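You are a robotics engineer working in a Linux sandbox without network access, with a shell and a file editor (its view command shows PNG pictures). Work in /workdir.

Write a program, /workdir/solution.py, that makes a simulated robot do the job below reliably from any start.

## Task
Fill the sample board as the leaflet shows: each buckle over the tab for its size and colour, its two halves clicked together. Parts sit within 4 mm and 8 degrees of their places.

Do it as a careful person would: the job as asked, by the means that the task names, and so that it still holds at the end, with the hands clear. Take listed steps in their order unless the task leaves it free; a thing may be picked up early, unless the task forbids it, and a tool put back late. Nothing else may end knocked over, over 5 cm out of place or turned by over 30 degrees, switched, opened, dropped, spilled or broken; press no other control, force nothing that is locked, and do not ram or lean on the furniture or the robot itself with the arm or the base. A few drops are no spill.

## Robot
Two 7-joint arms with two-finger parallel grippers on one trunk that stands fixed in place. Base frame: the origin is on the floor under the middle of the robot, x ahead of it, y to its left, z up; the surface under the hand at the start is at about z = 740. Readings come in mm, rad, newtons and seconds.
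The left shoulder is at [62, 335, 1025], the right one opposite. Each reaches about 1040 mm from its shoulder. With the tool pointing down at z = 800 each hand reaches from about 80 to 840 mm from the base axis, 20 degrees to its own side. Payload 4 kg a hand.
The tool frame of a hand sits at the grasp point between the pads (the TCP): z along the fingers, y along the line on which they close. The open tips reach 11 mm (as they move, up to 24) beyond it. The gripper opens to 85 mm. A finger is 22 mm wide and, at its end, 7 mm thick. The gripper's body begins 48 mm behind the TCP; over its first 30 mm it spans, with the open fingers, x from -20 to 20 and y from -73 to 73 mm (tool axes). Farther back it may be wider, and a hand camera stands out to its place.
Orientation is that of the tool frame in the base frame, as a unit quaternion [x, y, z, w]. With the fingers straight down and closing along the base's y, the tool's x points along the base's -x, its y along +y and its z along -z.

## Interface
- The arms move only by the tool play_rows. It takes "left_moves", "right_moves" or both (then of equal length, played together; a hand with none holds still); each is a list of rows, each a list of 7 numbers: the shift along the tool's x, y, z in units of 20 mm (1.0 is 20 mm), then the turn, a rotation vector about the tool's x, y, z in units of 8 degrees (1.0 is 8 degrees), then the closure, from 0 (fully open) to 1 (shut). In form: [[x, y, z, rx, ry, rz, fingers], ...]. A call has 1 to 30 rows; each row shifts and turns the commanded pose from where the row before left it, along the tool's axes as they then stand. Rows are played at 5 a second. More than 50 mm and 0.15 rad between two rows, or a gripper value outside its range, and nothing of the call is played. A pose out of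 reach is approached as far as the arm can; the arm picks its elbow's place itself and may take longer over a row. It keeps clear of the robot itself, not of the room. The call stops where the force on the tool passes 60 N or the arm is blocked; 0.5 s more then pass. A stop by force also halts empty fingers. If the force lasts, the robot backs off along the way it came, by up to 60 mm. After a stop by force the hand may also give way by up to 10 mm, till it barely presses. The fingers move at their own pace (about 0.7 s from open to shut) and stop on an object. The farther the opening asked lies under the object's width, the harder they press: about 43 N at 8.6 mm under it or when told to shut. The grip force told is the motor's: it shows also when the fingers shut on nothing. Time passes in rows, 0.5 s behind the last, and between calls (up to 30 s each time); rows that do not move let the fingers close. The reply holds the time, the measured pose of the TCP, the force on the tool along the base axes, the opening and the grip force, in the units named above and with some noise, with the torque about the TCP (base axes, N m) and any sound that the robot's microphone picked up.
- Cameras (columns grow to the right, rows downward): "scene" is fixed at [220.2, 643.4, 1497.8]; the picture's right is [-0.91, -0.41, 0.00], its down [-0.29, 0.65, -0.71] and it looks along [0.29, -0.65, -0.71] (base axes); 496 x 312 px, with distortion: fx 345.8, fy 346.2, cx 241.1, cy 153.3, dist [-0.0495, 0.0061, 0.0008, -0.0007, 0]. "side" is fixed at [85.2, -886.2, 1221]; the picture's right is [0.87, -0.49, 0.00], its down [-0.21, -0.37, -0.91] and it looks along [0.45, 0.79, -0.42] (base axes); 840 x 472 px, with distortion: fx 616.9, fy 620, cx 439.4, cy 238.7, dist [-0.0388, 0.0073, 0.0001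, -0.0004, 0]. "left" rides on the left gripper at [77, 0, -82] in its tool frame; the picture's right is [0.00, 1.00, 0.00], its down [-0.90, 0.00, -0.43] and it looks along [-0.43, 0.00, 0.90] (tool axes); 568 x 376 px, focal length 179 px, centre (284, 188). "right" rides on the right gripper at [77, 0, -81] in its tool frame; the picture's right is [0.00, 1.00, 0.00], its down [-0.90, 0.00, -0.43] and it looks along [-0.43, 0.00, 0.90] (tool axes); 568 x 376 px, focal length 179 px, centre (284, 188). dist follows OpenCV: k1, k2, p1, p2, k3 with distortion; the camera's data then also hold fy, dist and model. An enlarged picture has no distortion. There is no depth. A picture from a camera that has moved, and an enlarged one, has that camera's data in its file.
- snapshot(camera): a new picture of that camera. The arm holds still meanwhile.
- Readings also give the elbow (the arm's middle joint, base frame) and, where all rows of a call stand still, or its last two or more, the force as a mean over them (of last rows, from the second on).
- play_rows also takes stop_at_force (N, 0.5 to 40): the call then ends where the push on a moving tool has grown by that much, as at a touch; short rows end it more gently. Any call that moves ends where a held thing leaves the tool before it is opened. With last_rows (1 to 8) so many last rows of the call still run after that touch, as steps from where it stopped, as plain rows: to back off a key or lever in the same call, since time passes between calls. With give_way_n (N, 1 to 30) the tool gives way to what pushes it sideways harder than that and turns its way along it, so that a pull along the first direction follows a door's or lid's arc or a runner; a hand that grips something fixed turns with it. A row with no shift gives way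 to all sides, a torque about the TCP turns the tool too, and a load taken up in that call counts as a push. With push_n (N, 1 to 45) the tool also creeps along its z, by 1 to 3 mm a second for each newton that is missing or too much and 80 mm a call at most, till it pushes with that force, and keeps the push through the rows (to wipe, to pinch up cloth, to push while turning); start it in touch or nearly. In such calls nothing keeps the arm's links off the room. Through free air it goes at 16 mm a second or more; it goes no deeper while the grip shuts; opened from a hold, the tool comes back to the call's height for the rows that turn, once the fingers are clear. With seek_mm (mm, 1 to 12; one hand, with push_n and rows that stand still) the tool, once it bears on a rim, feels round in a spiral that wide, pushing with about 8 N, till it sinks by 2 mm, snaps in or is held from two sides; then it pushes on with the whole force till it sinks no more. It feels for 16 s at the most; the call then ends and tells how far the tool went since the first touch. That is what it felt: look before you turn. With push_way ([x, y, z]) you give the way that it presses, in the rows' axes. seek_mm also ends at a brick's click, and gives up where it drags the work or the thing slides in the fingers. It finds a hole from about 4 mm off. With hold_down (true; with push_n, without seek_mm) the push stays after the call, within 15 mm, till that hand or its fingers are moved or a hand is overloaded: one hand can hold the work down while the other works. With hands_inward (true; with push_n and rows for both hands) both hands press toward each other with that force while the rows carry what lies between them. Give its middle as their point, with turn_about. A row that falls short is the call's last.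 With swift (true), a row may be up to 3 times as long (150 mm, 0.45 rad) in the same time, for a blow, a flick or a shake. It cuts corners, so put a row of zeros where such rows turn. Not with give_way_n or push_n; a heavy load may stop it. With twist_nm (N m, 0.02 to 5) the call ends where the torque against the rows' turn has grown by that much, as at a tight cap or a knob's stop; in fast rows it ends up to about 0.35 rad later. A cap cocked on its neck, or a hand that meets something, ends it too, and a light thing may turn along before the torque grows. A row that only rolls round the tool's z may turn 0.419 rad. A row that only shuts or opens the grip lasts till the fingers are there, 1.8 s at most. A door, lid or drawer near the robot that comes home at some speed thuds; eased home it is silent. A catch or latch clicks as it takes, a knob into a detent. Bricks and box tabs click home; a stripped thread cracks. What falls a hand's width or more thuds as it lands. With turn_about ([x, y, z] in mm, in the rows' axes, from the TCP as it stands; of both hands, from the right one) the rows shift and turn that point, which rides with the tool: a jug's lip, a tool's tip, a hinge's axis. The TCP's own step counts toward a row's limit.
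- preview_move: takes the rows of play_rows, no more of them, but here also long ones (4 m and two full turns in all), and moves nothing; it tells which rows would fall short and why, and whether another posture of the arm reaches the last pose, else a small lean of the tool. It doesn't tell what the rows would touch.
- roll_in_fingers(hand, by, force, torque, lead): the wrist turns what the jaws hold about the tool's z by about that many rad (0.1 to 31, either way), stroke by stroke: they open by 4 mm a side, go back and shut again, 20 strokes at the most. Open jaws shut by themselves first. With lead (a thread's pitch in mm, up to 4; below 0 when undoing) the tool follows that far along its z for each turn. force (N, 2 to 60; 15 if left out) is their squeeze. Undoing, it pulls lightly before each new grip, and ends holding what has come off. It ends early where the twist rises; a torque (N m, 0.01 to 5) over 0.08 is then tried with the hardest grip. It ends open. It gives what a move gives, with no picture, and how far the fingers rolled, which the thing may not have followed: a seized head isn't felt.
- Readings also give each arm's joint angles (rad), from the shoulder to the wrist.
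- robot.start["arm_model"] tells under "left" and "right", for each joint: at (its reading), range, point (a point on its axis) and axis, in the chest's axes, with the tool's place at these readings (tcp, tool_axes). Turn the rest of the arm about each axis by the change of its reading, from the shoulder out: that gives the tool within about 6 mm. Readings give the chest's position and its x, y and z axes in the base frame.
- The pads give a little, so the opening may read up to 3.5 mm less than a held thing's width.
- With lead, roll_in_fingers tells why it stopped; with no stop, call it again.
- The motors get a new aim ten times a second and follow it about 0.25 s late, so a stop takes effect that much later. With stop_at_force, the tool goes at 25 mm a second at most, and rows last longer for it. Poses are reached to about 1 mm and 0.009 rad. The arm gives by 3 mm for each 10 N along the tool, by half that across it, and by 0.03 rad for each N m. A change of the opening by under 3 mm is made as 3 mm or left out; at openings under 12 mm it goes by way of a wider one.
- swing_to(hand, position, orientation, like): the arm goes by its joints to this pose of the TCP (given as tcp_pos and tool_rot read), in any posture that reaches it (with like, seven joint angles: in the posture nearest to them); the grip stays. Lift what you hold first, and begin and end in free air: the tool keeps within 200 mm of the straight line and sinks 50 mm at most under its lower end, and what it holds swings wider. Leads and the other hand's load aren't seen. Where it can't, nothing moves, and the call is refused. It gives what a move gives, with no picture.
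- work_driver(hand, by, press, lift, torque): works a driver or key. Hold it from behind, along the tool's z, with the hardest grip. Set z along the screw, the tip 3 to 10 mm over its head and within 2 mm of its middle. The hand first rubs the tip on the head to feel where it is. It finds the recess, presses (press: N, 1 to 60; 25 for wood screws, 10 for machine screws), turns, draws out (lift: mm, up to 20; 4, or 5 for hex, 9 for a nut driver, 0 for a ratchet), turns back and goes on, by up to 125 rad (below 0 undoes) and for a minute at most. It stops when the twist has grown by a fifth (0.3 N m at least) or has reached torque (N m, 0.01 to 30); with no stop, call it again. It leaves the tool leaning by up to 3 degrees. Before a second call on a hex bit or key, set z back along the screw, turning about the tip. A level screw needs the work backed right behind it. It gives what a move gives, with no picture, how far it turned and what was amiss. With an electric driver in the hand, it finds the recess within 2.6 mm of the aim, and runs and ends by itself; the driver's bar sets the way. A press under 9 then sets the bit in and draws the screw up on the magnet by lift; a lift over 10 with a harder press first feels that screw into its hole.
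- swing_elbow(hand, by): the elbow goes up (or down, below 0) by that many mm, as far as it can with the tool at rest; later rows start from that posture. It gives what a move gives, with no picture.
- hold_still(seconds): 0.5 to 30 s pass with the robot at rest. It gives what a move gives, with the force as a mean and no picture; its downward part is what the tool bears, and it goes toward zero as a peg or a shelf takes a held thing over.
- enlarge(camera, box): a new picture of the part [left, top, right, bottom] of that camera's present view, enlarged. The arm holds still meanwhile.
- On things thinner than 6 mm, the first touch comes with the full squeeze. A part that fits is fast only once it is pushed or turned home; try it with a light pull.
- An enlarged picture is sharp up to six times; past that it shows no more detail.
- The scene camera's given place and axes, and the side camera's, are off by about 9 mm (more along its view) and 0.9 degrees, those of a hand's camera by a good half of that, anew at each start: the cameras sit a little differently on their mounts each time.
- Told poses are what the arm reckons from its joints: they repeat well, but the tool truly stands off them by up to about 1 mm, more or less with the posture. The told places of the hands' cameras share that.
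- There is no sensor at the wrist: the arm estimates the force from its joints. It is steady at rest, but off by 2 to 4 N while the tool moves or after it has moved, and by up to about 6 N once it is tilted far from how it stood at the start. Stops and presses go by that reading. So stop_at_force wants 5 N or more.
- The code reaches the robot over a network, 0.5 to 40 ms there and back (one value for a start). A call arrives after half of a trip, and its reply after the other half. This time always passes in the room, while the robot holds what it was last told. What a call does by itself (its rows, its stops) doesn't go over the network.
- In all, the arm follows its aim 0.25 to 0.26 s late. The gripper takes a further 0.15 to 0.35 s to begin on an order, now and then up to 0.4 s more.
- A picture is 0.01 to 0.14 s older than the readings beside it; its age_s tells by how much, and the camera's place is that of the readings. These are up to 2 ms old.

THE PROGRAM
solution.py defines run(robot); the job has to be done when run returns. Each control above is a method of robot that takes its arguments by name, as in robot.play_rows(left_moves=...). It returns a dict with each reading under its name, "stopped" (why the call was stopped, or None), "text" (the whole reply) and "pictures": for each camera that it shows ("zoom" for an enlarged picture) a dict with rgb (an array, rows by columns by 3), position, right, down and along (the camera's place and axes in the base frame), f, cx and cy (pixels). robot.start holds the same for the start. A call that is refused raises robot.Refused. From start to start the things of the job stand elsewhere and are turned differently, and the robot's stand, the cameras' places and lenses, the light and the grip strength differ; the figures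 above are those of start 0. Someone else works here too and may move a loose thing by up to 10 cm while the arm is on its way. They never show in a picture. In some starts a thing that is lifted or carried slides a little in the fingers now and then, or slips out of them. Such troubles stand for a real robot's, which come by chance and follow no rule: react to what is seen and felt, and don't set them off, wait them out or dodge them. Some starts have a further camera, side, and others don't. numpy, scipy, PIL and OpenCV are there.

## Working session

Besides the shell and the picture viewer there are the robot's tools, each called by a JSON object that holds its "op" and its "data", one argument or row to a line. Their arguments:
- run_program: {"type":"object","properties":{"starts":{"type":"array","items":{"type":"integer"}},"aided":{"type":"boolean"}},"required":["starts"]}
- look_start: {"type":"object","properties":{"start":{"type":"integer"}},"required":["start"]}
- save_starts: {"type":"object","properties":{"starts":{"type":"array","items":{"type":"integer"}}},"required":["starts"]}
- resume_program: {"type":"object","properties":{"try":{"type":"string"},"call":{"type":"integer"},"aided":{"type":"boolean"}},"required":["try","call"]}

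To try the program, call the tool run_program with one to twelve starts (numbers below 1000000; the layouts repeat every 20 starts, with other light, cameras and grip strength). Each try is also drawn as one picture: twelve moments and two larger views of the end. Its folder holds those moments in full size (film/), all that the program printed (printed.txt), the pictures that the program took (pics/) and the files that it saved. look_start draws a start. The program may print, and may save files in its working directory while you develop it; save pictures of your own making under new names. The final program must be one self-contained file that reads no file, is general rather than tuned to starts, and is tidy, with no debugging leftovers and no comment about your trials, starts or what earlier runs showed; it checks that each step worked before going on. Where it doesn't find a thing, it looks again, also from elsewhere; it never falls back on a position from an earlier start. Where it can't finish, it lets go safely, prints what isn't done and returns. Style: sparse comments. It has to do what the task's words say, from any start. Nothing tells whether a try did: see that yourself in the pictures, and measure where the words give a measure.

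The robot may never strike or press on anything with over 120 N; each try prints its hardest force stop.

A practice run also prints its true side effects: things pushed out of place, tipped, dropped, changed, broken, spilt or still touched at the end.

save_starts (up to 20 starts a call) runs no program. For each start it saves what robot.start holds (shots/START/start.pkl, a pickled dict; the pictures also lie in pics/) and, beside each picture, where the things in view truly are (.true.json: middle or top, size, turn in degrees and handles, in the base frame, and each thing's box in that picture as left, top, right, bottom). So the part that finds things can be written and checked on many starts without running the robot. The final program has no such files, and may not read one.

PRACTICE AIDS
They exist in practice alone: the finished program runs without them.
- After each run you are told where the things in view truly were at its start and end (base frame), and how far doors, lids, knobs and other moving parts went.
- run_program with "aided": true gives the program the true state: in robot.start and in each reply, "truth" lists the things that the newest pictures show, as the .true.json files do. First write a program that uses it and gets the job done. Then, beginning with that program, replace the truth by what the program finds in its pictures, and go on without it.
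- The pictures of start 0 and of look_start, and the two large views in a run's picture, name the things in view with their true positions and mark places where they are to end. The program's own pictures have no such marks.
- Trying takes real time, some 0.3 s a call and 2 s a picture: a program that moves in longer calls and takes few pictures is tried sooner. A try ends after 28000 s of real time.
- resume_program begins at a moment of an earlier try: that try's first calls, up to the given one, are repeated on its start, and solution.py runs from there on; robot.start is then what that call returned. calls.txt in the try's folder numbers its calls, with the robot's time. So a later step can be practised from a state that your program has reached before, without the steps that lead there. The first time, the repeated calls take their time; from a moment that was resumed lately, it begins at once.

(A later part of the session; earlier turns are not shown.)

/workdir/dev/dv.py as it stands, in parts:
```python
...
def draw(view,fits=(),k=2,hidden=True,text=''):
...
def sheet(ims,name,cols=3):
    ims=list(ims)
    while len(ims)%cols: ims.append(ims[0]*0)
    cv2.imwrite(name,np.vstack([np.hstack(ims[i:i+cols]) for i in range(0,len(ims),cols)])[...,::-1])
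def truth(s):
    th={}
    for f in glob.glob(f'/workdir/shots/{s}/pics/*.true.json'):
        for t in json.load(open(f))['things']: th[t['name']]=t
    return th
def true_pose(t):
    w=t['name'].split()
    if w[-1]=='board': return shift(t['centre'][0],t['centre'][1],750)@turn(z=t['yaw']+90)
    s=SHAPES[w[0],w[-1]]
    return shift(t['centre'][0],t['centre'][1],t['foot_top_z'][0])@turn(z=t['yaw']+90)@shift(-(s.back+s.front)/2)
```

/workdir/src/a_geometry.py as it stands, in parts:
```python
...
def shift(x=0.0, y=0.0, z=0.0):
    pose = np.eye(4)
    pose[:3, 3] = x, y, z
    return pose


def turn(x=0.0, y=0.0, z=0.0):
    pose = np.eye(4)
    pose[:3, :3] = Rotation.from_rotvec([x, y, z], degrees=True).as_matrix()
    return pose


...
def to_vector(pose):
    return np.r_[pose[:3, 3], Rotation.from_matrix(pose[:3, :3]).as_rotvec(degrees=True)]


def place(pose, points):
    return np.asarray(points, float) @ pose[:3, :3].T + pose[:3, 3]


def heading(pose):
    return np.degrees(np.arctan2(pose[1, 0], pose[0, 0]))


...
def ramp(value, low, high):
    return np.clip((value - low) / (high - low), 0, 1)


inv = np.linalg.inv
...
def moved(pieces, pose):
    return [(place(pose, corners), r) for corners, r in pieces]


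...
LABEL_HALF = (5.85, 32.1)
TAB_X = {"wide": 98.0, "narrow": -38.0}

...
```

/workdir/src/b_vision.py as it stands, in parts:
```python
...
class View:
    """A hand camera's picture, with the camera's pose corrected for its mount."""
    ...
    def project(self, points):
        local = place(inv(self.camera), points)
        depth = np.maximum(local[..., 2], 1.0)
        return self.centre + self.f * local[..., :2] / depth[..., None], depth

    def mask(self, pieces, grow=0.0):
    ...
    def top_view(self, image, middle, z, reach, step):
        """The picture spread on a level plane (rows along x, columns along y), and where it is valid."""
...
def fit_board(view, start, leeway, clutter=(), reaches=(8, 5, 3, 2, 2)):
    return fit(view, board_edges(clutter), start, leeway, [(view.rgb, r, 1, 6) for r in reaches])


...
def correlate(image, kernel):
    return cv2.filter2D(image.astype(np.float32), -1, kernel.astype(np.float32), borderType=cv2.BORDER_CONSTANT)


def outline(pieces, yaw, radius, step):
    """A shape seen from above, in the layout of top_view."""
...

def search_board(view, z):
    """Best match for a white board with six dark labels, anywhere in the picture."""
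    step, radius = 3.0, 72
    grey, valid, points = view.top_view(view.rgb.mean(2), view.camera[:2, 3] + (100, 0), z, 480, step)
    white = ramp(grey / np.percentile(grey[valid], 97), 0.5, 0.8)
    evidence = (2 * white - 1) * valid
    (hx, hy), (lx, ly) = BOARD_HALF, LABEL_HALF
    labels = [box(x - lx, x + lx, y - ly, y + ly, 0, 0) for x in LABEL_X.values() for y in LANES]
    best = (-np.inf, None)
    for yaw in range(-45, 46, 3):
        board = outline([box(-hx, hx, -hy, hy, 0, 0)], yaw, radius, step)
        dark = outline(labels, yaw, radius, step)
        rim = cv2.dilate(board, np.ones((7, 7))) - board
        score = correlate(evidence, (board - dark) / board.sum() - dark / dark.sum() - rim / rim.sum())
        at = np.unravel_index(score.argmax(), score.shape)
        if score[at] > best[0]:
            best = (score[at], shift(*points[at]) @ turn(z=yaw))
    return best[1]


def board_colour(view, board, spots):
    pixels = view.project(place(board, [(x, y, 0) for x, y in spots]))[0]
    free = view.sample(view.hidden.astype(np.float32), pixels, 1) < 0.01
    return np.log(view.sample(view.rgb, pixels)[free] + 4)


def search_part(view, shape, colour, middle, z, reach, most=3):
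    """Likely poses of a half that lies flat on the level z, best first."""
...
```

View /workdir/dev/a.png

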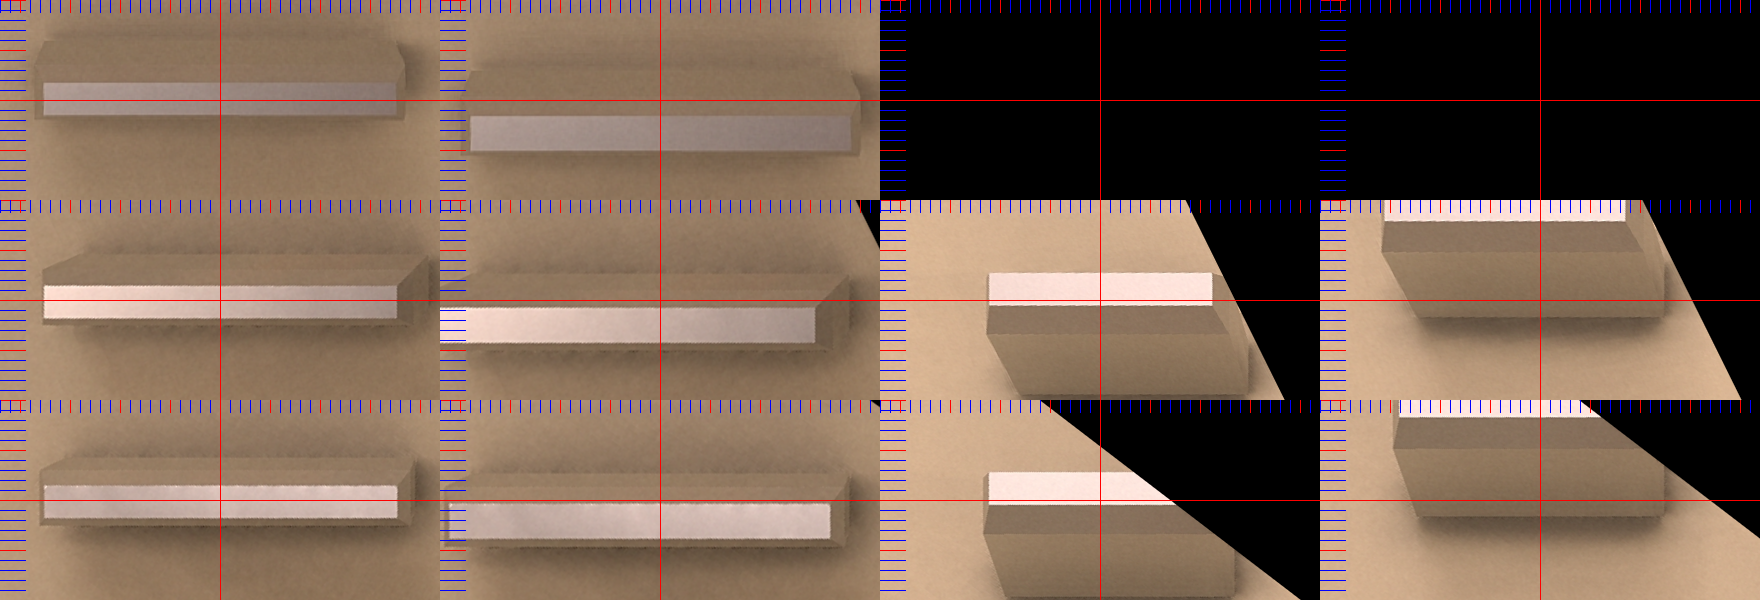

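View /workdir/dev/b.png

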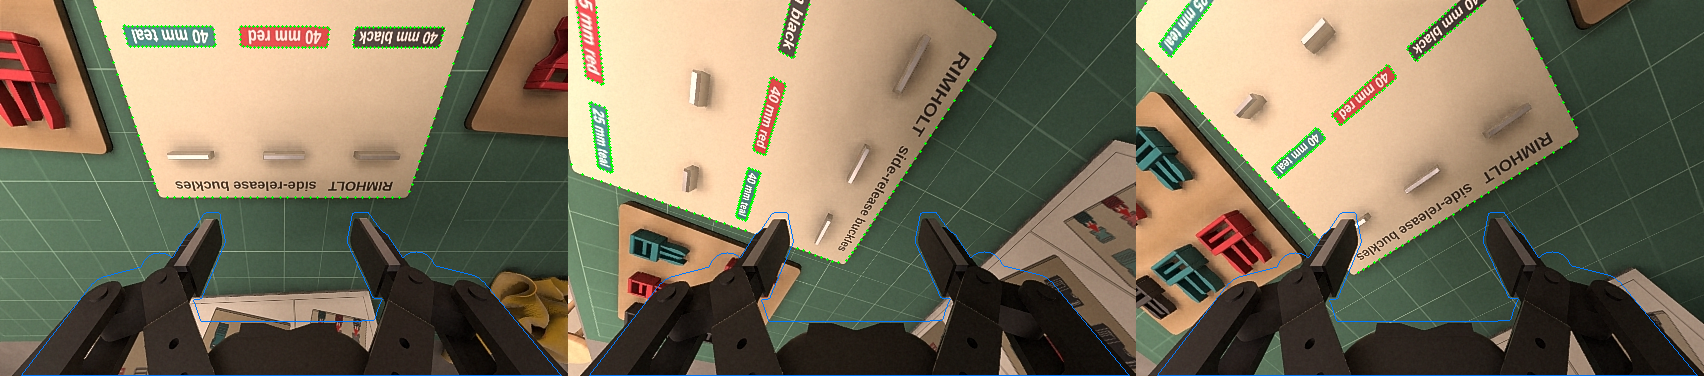

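```bash
cd /workdir; sed -i 's/"narrow": -38.0/"narrow": -39.0/' src/a_geometry.py; cat > dev/t8.py <<'E'
exec(open('/workdir/dev/dv.py').read())
for s in range(20):
    th=truth(s); st=pickle.load(open(f'shots/{s}/start.pkl','rb'))
    B=true_pose(th['buckle sample board']); out=''
    for h in('left','right'):
        v=View(st['pictures'][h],np.eye(4),85); t0=time.time()
        b=search_board(v,750); f=fit_board(v,b,(10,10,6,1.5,1.5,3),reaches=(6,4,3,2,2))
        d=to_vector(inv(B)@f.pose); out+=f' | {h[0]} {st[h+"_tcp_pos"]} {np.round(d[[0,1,2,5]]).astype(int)} {f.support:.2f} {f.count}'
    print(s,B[:2,3],round(heading(B)),[th[k]['centre'][:2] if k in th else None for k in('buckle body board','buckle clip board')],out)
print(time.time()-t0)
E
python dev/t8.py
```

```text
0 [465. -80.] 0 [[445.0, 217.0], [452.0, -363.0]]  | l [456.3, 57.6, 1004.8] [-3  1 -2  0] 1.00 441 | r [445.3, -311.5, 1073.7] [ 0 -6  0  0] 0.98 440
1 [565. 120.] 0 [[553.0, 407.0], [530.0, -155.0]]  | l [508.5, 366.7, 1018.4] [133 474   1 -47] 0.04 13 | r [529.0, -125.8, 977.1] [ 427 -696   -1   37] 0.18 19
2 [615.  20.] 0 [[605.0, 303.0], [598.0, -260.0]]  | l [517.6, 166.2, 1040.4] [-161   -4   -1    0] 0.28 124 | r [429.8, -163.6, 1074.9] [-160   -4   -1    0] 0.23 104
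3 [465.  70.] 0 [[445.0, 368.0], [433.0, -211.0]]  | l [498.0, 217.4, 1051.8] [-13 302  -7  -3] 0.27 121 | r [529.7, -122.3, 997.5] [-1  3 -8  1] 0.99 411
4 [465. 120.] 0 [[451.0, 404.0], [444.0, -152.0]]  | l [447.5, 310.0, 1056.0] [-1 -4 -1  1] 0.99 445 | r [447.5, -104.7, 1077.4] [ 0 -8 -1  0] 0.99 444
5 [415.  70.] 0 [[408.0, 347.0], [374.0, -212.0]]  | l [549.0, 303.2, 977.9] [319 502  -2 -41] 0.08 33 | r [500.2, -212.2, 1030.2] [ 296 -270   -1    6] 0.20 89
6 [415. -30.] 0 [[395.0, 255.0], [400.0, -311.0]]  | l [523.6, 148.0, 1030.7] [ 3  1 -3  0] 1.00 252 | r [462.6, -285.5, 1034.7] [ 2  0 -1  0] 0.99 443
7 [465.  20.] 0 [[456.0, 300.0], [464.0, -264.0]]  | l [485.2, 243.7, 994.7] [ 8 -5 -5  0] 1.00 448 | r [468.9, -274.6, 1075.0] [ 1 -3 -7  0] 1.00 447
8 [415.  70.] 0 [[401.0, 371.0], [400.0, -213.0]]  | l [517.1, 354.4, 1023.2] [-2  0 -4  0] 0.99 250 | r [450.5, -91.3, 1052.9] [ 0  2 -3  0] 1.00 448
9 [515.  70.] 0 [[495.0, 358.0], [495.0, -215.0]]  | l [493.3, 304.2, 998.3] [-57 287   1  -1] 0.37 167 | r [514.4, -174.5, 978.6] [ 2  4 -4  0] 0.99 436
10 [515.  70.] 0 [[495.0, 355.0], [488.0, -214.0]]  | l [472.7, 267.7, 1025.9] [-50 289 -16   0] 0.33 148 | r [503.3, -205.3, 1043.0] [-45  10  -7   0] 0.39 173
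11 [515. -30.] 0 [[495.0, 255.0], [475.0, -308.0]]  | l [519.0, 161.0, 1008.1] [ 0 -5 -3  0] 1.00 448 | r [523.6, -291.0, 1019.7] [0 3 2 0] 0.96 432
12 [615. 120.] 0 [[604.0, 413.0], [572.0, -164.0]]  | l [504.5, 379.6, 1035.5] [-166    3    1    0] 0.23 102 | r [531.8, -112.9, 977.9] [-44   4  -1   0] 0.42 184
13 [565. 120.] 0 [[545.0, 405.0], [545.0, -165.0]]  | l [467.5, 277.6, 1038.3] [-165    5   -4    0] 0.24 106 | r [531.9, -113.3, 996.0] [ -59 -281   -3    0] 0.30 134
14 [415.  20.] 0 [[401.0, 310.0], [364.0, -262.0]]  | l [496.3, 221.6, 1030.4] [275 442  -2 -44] 0.03 11 | r [475.1, -263.9, 1037.3] [ 240 -257    0   44] 0.05 23
15 [565. -30.] 0 [[557.0, 257.0], [534.0, -306.0]]  | l [517.6, 166.9, 982.3] [-45  -2   2   0] 0.41 180 | r [409.8, -209.0, 1083.8] [-156   -7   -6   -1] 0.22 100
16 [415. -80.] 0 [[395.0, 205.0], [344.0, -362.0]]  | l [375.7, 14.2, 996.1] [-1  1 -4  0] 1.00 438 | r [510.8, -389.8, 1027.3] [ 266 -328    2    5] 0.17 75
17 [465.  70.] 0 [[445.0, 347.0], [445.0, -215.0]]  | l [492.8, 230.0, 1051.9] [-6 -3  3  0] 1.00 448 | r [434.7, -150.9, 1053.3] [ 4 -1  5  0] 0.99 437
18 [515.  20.] 0 [[504.0, 301.0], [499.0, -258.0]]  | l [507.0, 195.6, 1001.0] [-1  2 -1  0] 1.00 441 | r [477.8, -259.4, 1027.4] [ 3  5 -3  0] 0.97 427
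19 [515.  70.] 0 [[494.0, 349.0], [481.0, -210.0]]  | l [479.1, 256.4, 1016.9] [148 419   1 -45] 0.03 12 | r [447.7, -103.8, 1048.2] [ 8  2 -1  0] 1.00 437
0.26911401748657227
```

```bash
cd /workdir; cat > dev/t9.py <<'E'
exec(open('/workdir/dev/dv.py').read())
ims=[]
for s,h in((1,'left'),(2,'right'),(3,'left'),(10,'right'),(14,'left'),(19,'left')):
    st=pickle.load(open(f'shots/{s}/start.pkl','rb')); ims.append(draw(View(st['pictures'][h],np.eye(4),85),[],1,text=f'{s}{h}'))
sheet(ims,'dev/a.png')
E
python dev/t9.py
```

```text
(no output)
```

View /workdir/dev/a.png

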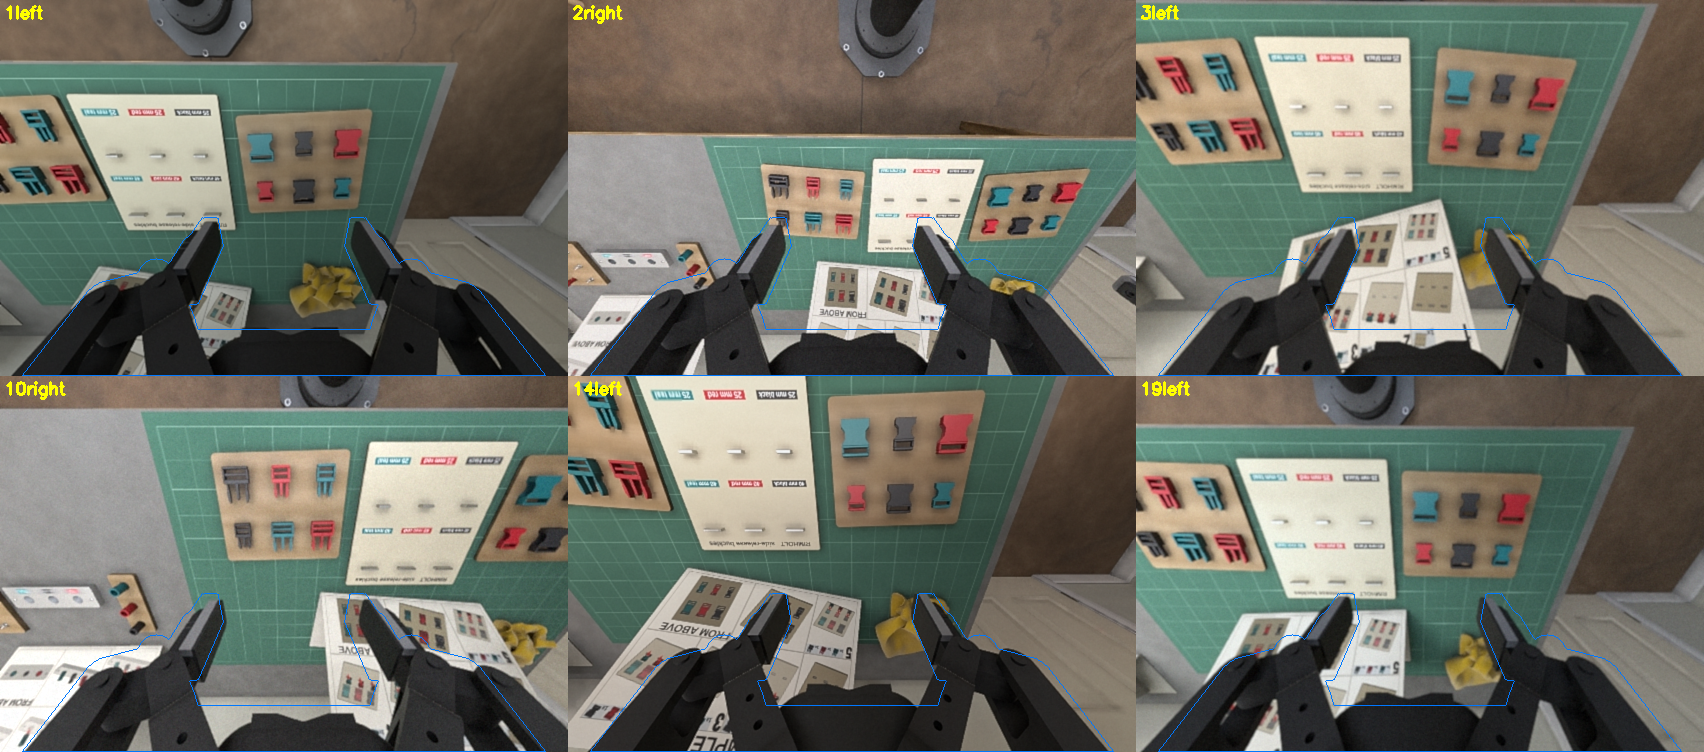

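```bash
cd /workdir; python - <<'E'
s=open('src/b_vision.py').read()
a=s.index('def search_board'); b=s.index('def board_colour')
s=s[:a]+'''def search_board(view, z):
    """Best match for a white board with six dark labels, anywhere in the picture."""
    step, radius = 3.0, 72
    grey, valid, points = view.top_view(view.rgb.min(2), view.camera[:2, 3] + (100, 0), z, 480, step)
    ground = cv2.morphologyEx(grey, cv2.MORPH_CLOSE, np.ones((9, 9)))
    white = ramp(ground / np.percentile(grey[valid], 97), 0.5, 0.85)
    print_marks = ramp(1 - grey / (ground + 1), 0.08, 0.3) * white * valid
    white = (white - 0.5) * valid
    (hx, hy), (lx, ly) = BOARD_HALF, LABEL_HALF
    labels = [box(x - lx, x + lx, y - ly, y + ly, 0, 0) for x in LABEL_X.values() for y in LANES]
    best = (-np.inf, None)
    for yaw in range(-45, 46, 3):
        board = outline([box(-hx, hx, -hy, hy, 0, 0)], yaw, radius, step)
        dark = outline(labels, yaw, radius, step)
        rim = cv2.dilate(board, np.ones((7, 7))) - board
        score = (correlate(white, board / board.sum() - rim / rim.sum())
                 + correlate(print_marks, dark / dark.sum() - board / board.sum()))
        at = np.unravel_index(score.argmax(), score.shape)
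        if score[at] > best[0]:
            best = (score[at], shift(*points[at]) @ turn(z=yaw))
    return best[1]


'''+s[b:]
open('src/b_vision.py','w').write(s)
E
cat > dev/t8.py <<'E'
exec(open('/workdir/dev/dv.py').read())
R=[]
for s in range(60):
    th=truth(s); st=pickle.load(open(f'shots/{s}/start.pkl','rb'))
    B=true_pose(th['buckle sample board']); out=''
    for h in('left','right'):
        v=View(st['pictures'][h],np.eye(4),85); t0=time.time()
        b=search_board(v,750); f=fit_board(v,b,(10,10,6,1.5,1.5,3),reaches=(6,4,3,2,2))
        d=to_vector(inv(B)@f.pose); R.append(np.r_[d,f.support,f.count])
        if f.support<.9 or abs(d[:3]).max()>12: print(s,h,d,f.support,f.count)
R=np.array(R); print(R.std(0),abs(R).max(0),R.min(0))
E
python dev/t8.py
```

```text
1 right [ 114.94 -627.47    0.18   -0.34    0.06   28.03] 0.08955223880597014 36
39 right [ -2.57  -3.4  -13.13   0.22   0.37  -0.09] 0.9933035714285714 445Traceback (most recent call last):
  File "/workdir/dev/t8.py", line 5, in <module>
    B=true_pose(th['buckle sample board']); out=''
                ~~^^^^^^^^^^^^^^^^^^^^^^^
KeyError: 'buckle sample board'
```

```bash
cd /workdir; sed -i "s/^    B=true_pose/    if 'buckle sample board' not in th: th=truth(s%20)\n    B=true_pose/" dev/t8.py; python dev/t8.py; cat > dev/t9.py <<'E'
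exec(open('/workdir/dev/dv.py').read())
st=pickle.load(open(f'shots/1/start.pkl','rb')); sheet([draw(View(st['pictures']['right'],np.eye(4),85),[],1)],'dev/a.png',1)
E
python dev/t9.py
```

```text
1 right [ 114.94 -627.47    0.18   -0.34    0.06   28.03] 0.08955223880597014 36
39 right [ -2.57  -3.4  -13.13   0.22   0.37  -0.09] 0.9933035714285714 445
[11.2  57.22  5.59  0.34  0.3   2.57  0.08 75.11] [114.94 627.47  13.13   0.94   0.79  28.03   1.   448.  ] [  -9.6  -627.47  -13.13   -0.94   -0.7    -1.05    0.09   36.  ]
```

View /workdir/dev/a.png

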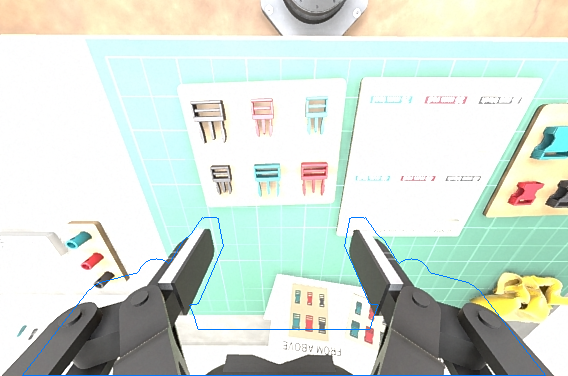

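```bash
cd /workdir; cat > dev/t9.py <<'E'
exec(open('/workdir/dev/dv.py').read())
L=[]
for s in range(60):
    st=pickle.load(open(f'shots/{s}/start.pkl','rb'))
    for h,p in st['pictures'].items():
        r=np.asarray(p['rgb']); L.append((round(r.mean()),round((r.min(2)>=250).mean(),3),s,h,r))
for h in('left','right','scene','side'):
    l=sorted([x[:3] for x in L if x[3]==h]); print(h,[(int(a),float(b),c) for a,b,c in l[:4]+l[-6:]])
H=sorted([x for x in L if x[3] in('left','right')],key=lambda x:x[0])
sheet([cv2.putText(x[4].copy(),f'{x[2]}{x[3]}',(4,18),0,.6,(255,0,255),2) for x in H[:3]+H[-6:]],'dev/a.png')
E
python dev/t9.py
```

```text
left [(79, 0.0, 16), (80, 0.0, 42), (81, 0.0, 55), (82, 0.0, 30), (116, 0.0, 3), (119, 0.046, 22), (121, 0.059, 27), (128, 0.008, 58), (131, 0.058, 56), (138, 0.067, 48)]
right [(90, 0.0, 15), (90, 0.0, 31), (91, 0.0, 39), (92, 0.0, 20), (127, 0.015, 10), (128, 0.0, 14), (129, 0.0, 51), (142, 0.002, 25), (143, 0.015, 56), (217, 0.376, 1)]
scene [(94, 0.0, 16), (94, 0.001, 46), (95, 0.0, 12), (95, 0.0, 42), (132, 0.015, 36), (135, 0.008, 2), (135, 0.046, 48), (138, 0.074, 47), (142, 0.032, 50), (143, 0.032, 25)]
side [(85, 0.0, 40), (98, 0.0, 39), (102, 0.001, 20), (103, 0.0, 42), (132, 0.0, 11), (133, 0.0, 48), (134, 0.001, 17), (135, 0.0, 50), (137, 0.01, 8), (137, 0.012, 58)]
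```

View /workdir/dev/a.png

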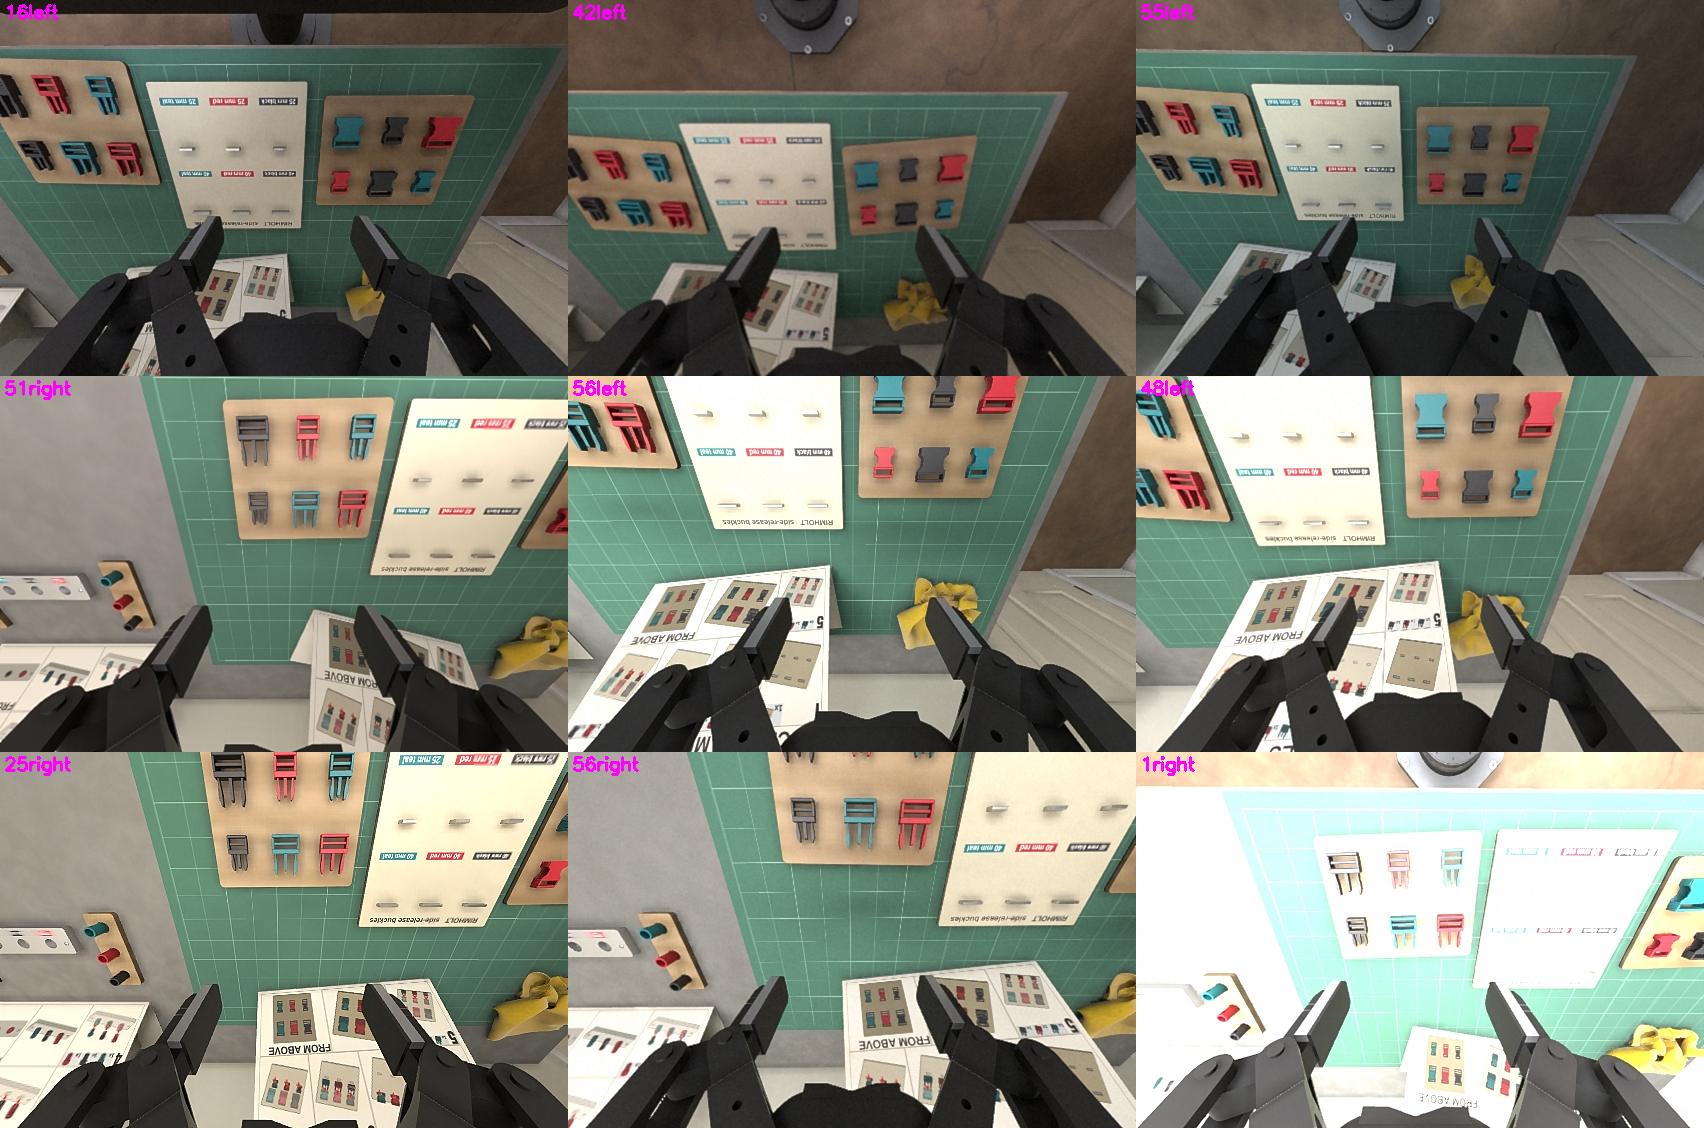

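```bash
cd /workdir; cat > dev/t10.py <<'E'
exec(open('/workdir/dev/dv.py').read())
bad=[];n=0;sup=[]
for s in range(int(sys.argv[1]),int(sys.argv[2])):
    th={**truth(s%20),**truth(s)}; st=pickle.load(open(f'shots/{s}/start.pkl','rb'))
    B=true_pose(th['buckle sample board'])
    for h,kind in(('left','body'),('right','clip')):
        v=View(st['pictures'][h],np.eye(4),85)
        f=fit_board(v,search_board(v,750),(10,10,6,1.5,1.5,3),reaches=(6,4,3,2,2))
        if f.support<.9: continue
        W=np.median(board_colour(v,f.pose,[(x,y) for x in(-80,-10,50) for y in(-120,-40,40,120)]),0)
        v=View(st['pictures'][h],inv(v.told)@B@inv(f.pose)@v.told,85,W); v.hidden=View(st['pictures'][h],np.eye(4),85).hidden
        for size in('wide','narrow'):
            for c in COLOURS:
                T=true_pose(th[f'{size} {c} buckle {kind}']); sh=SHAPES[size,kind]
                m=v.mask(moved(sh.pieces,T)); px=v.project(place(T,[(sh.back,0,0),(sh.front,0,0)]))[0]
                if (m&v.hidden).any() or px.min()<8: continue
                ps=search_part(v,sh,c,B[:3,3]+(0,280 if h=='left' else -280,0),748,220); n+=1
                d=[to_vector(inv(T)@p) for p in ps]
                ok=[np.hypot(*x[:2])<6 and abs(x[5])<12 for x in d]
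                if not ok or not ok[0]: bad.append(s); print(s,size,c,kind,ok,[np.round(x[[0,1,5]]).tolist() for x in d])
print(n,len(bad))
E
time python dev/t10.py 0 30
```

```text
0 narrow teal clip [np.False_, np.False_, np.True_] [[90.0, -79.0, -96.0], [90.0, -85.0, 94.0], [-0.0, -0.0, 4.0]]
0 narrow black clip [np.False_, np.False_, np.True_] [[-102.0, 5.0, 4.0], [-117.0, 1.0, -86.0], [1.0, -1.0, 4.0]]
2 narrow black body [np.False_, np.False_, np.True_] [[100.0, -3.0, 5.0], [144.0, 2.0, -175.0], [-1.0, 1.0, -5.0]]
2 narrow teal clip [np.False_, np.False_, np.False_] [[91.0, -86.0, 94.0], [91.0, -80.0, -96.0], [89.0, -83.0, -26.0]]
4 narrow black body [np.False_, np.True_, np.False_] [[103.0, 3.0, -5.0], [-1.0, 2.0, -5.0], [134.0, 1.0, -175.0]]
4 narrow black clip [np.False_, np.False_, np.False_] [[-244.0, 104.0, 0.0], [-244.0, 104.0, -170.0], [-102.0, 4.0, 0.0]]
5 narrow black clip [np.False_, np.False_, np.False_] [[-116.0, -3.0, 100.0], [-116.0, 1.0, -100.0], [-102.0, -2.0, 0.0]]
7 wide black clip [np.False_, np.True_, np.False_] [[-152.0, 109.0, -87.0], [0.0, -2.0, 3.0], [-152.0, 107.0, 93.0]]
7 narrow black clip [np.False_, np.False_, np.False_] [[-257.0, 95.0, 3.0], [-252.0, 96.0, -167.0], [-259.0, 103.0, -87.0]]
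15 narrow teal clip [np.False_, np.False_, np.False_] [[90.0, -78.0, -97.0], [89.0, -83.0, 93.0], [-3.0, -0.0, 173.0]]
15 narrow black clip [np.False_, np.False_, np.False_] [[-115.0, 4.0, -97.0], [-118.0, 1.0, 83.0], [-102.0, 3.0, 3.0]]
16 wide red body [np.False_, np.False_, np.False_] [[94.0, -161.0, -10.0], [145.0, -163.0, -170.0], [123.0, -145.0, -100.0]]
17 narrow black body [np.False_, np.True_, np.False_] [[101.0, 1.0, 2.0], [-1.0, -1.0, 2.0], [118.0, -17.0, 92.0]]
18 narrow black clip [np.False_, np.False_, np.False_] [[-5.0, -2.0, 171.0], [-102.0, 7.0, 1.0], [-116.0, -5.0, 91.0]]
19 narrow black body [np.False_, np.False_, np.False_] [[101.0, -1.0, 1.0], [115.0, -17.0, 81.0], [117.0, 16.0, -89.0]]
20 narrow black clip [np.False_, np.False_, np.False_] [[-102.0, 5.0, 4.0], [-115.0, 2.0, -96.0], [-117.0, -4.0, 84.0]]
21 wide red body [np.False_, np.False_, np.False_] [[94.0, -161.0, -13.0], [142.0, -160.0, -163.0], [119.0, -185.0, 97.0]]
21 wide black body [np.False_, np.False_, np.False_] [[5.0, 4.0, -13.0], [43.0, -6.0, 167.0], [25.0, 18.0, -93.0]]
21 narrow black body [np.False_, np.False_, np.True_] [[102.0, 0.0, -3.0], [145.0, -2.0, 177.0], [2.0, -0.0, -3.0]]
21 narrow black clip [np.False_, np.False_, np.False_] [[-117.0, 2.0, -92.0], [-117.0, -2.0, 88.0], [-103.0, 1.0, -2.0]]
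22 wide black body [np.False_, np.False_, np.False_] [[4.0, 6.0, -15.0], [43.0, -5.0, 165.0], [24.0, 19.0, -85.0]]
22 narrow teal body [np.False_, np.True_, np.False_] [[-95.0, -165.0, 5.0], [-1.0, 1.0, -5.0], [32.0, -2.0, 175.0]]
22 narrow black body [np.False_, np.False_, np.False_] [[103.0, -2.0, 5.0], [145.0, 1.0, -175.0], [137.0, -15.0, 125.0]]
22 wide black clip [] []
22 narrow teal clip [np.False_, np.False_, np.False_] [[91.0, -80.0, -96.0], [91.0, -86.0, 84.0], [-10.0, 1.0, -6.0]]
22 narrow black clip [np.False_, np.False_, np.False_] [[-113.0, 0.0, -96.0], [-113.0, -2.0, 94.0], [-107.0, -3.0, -166.0]]
24 narrow black clip [np.False_, np.False_, np.False_] [[-118.0, 2.0, -90.0], [-118.0, -7.0, 90.0], [-103.0, 6.0, 0.0]]
28 narrow black clip [np.False_, np.False_, np.False_] [[-113.0, 6.0, -96.0], [-114.0, 1.0, 94.0], [-100.0, 8.0, 4.0]]
334 28
real	3m5.689s
user	2m48.564s
sys	0m1.277s
```

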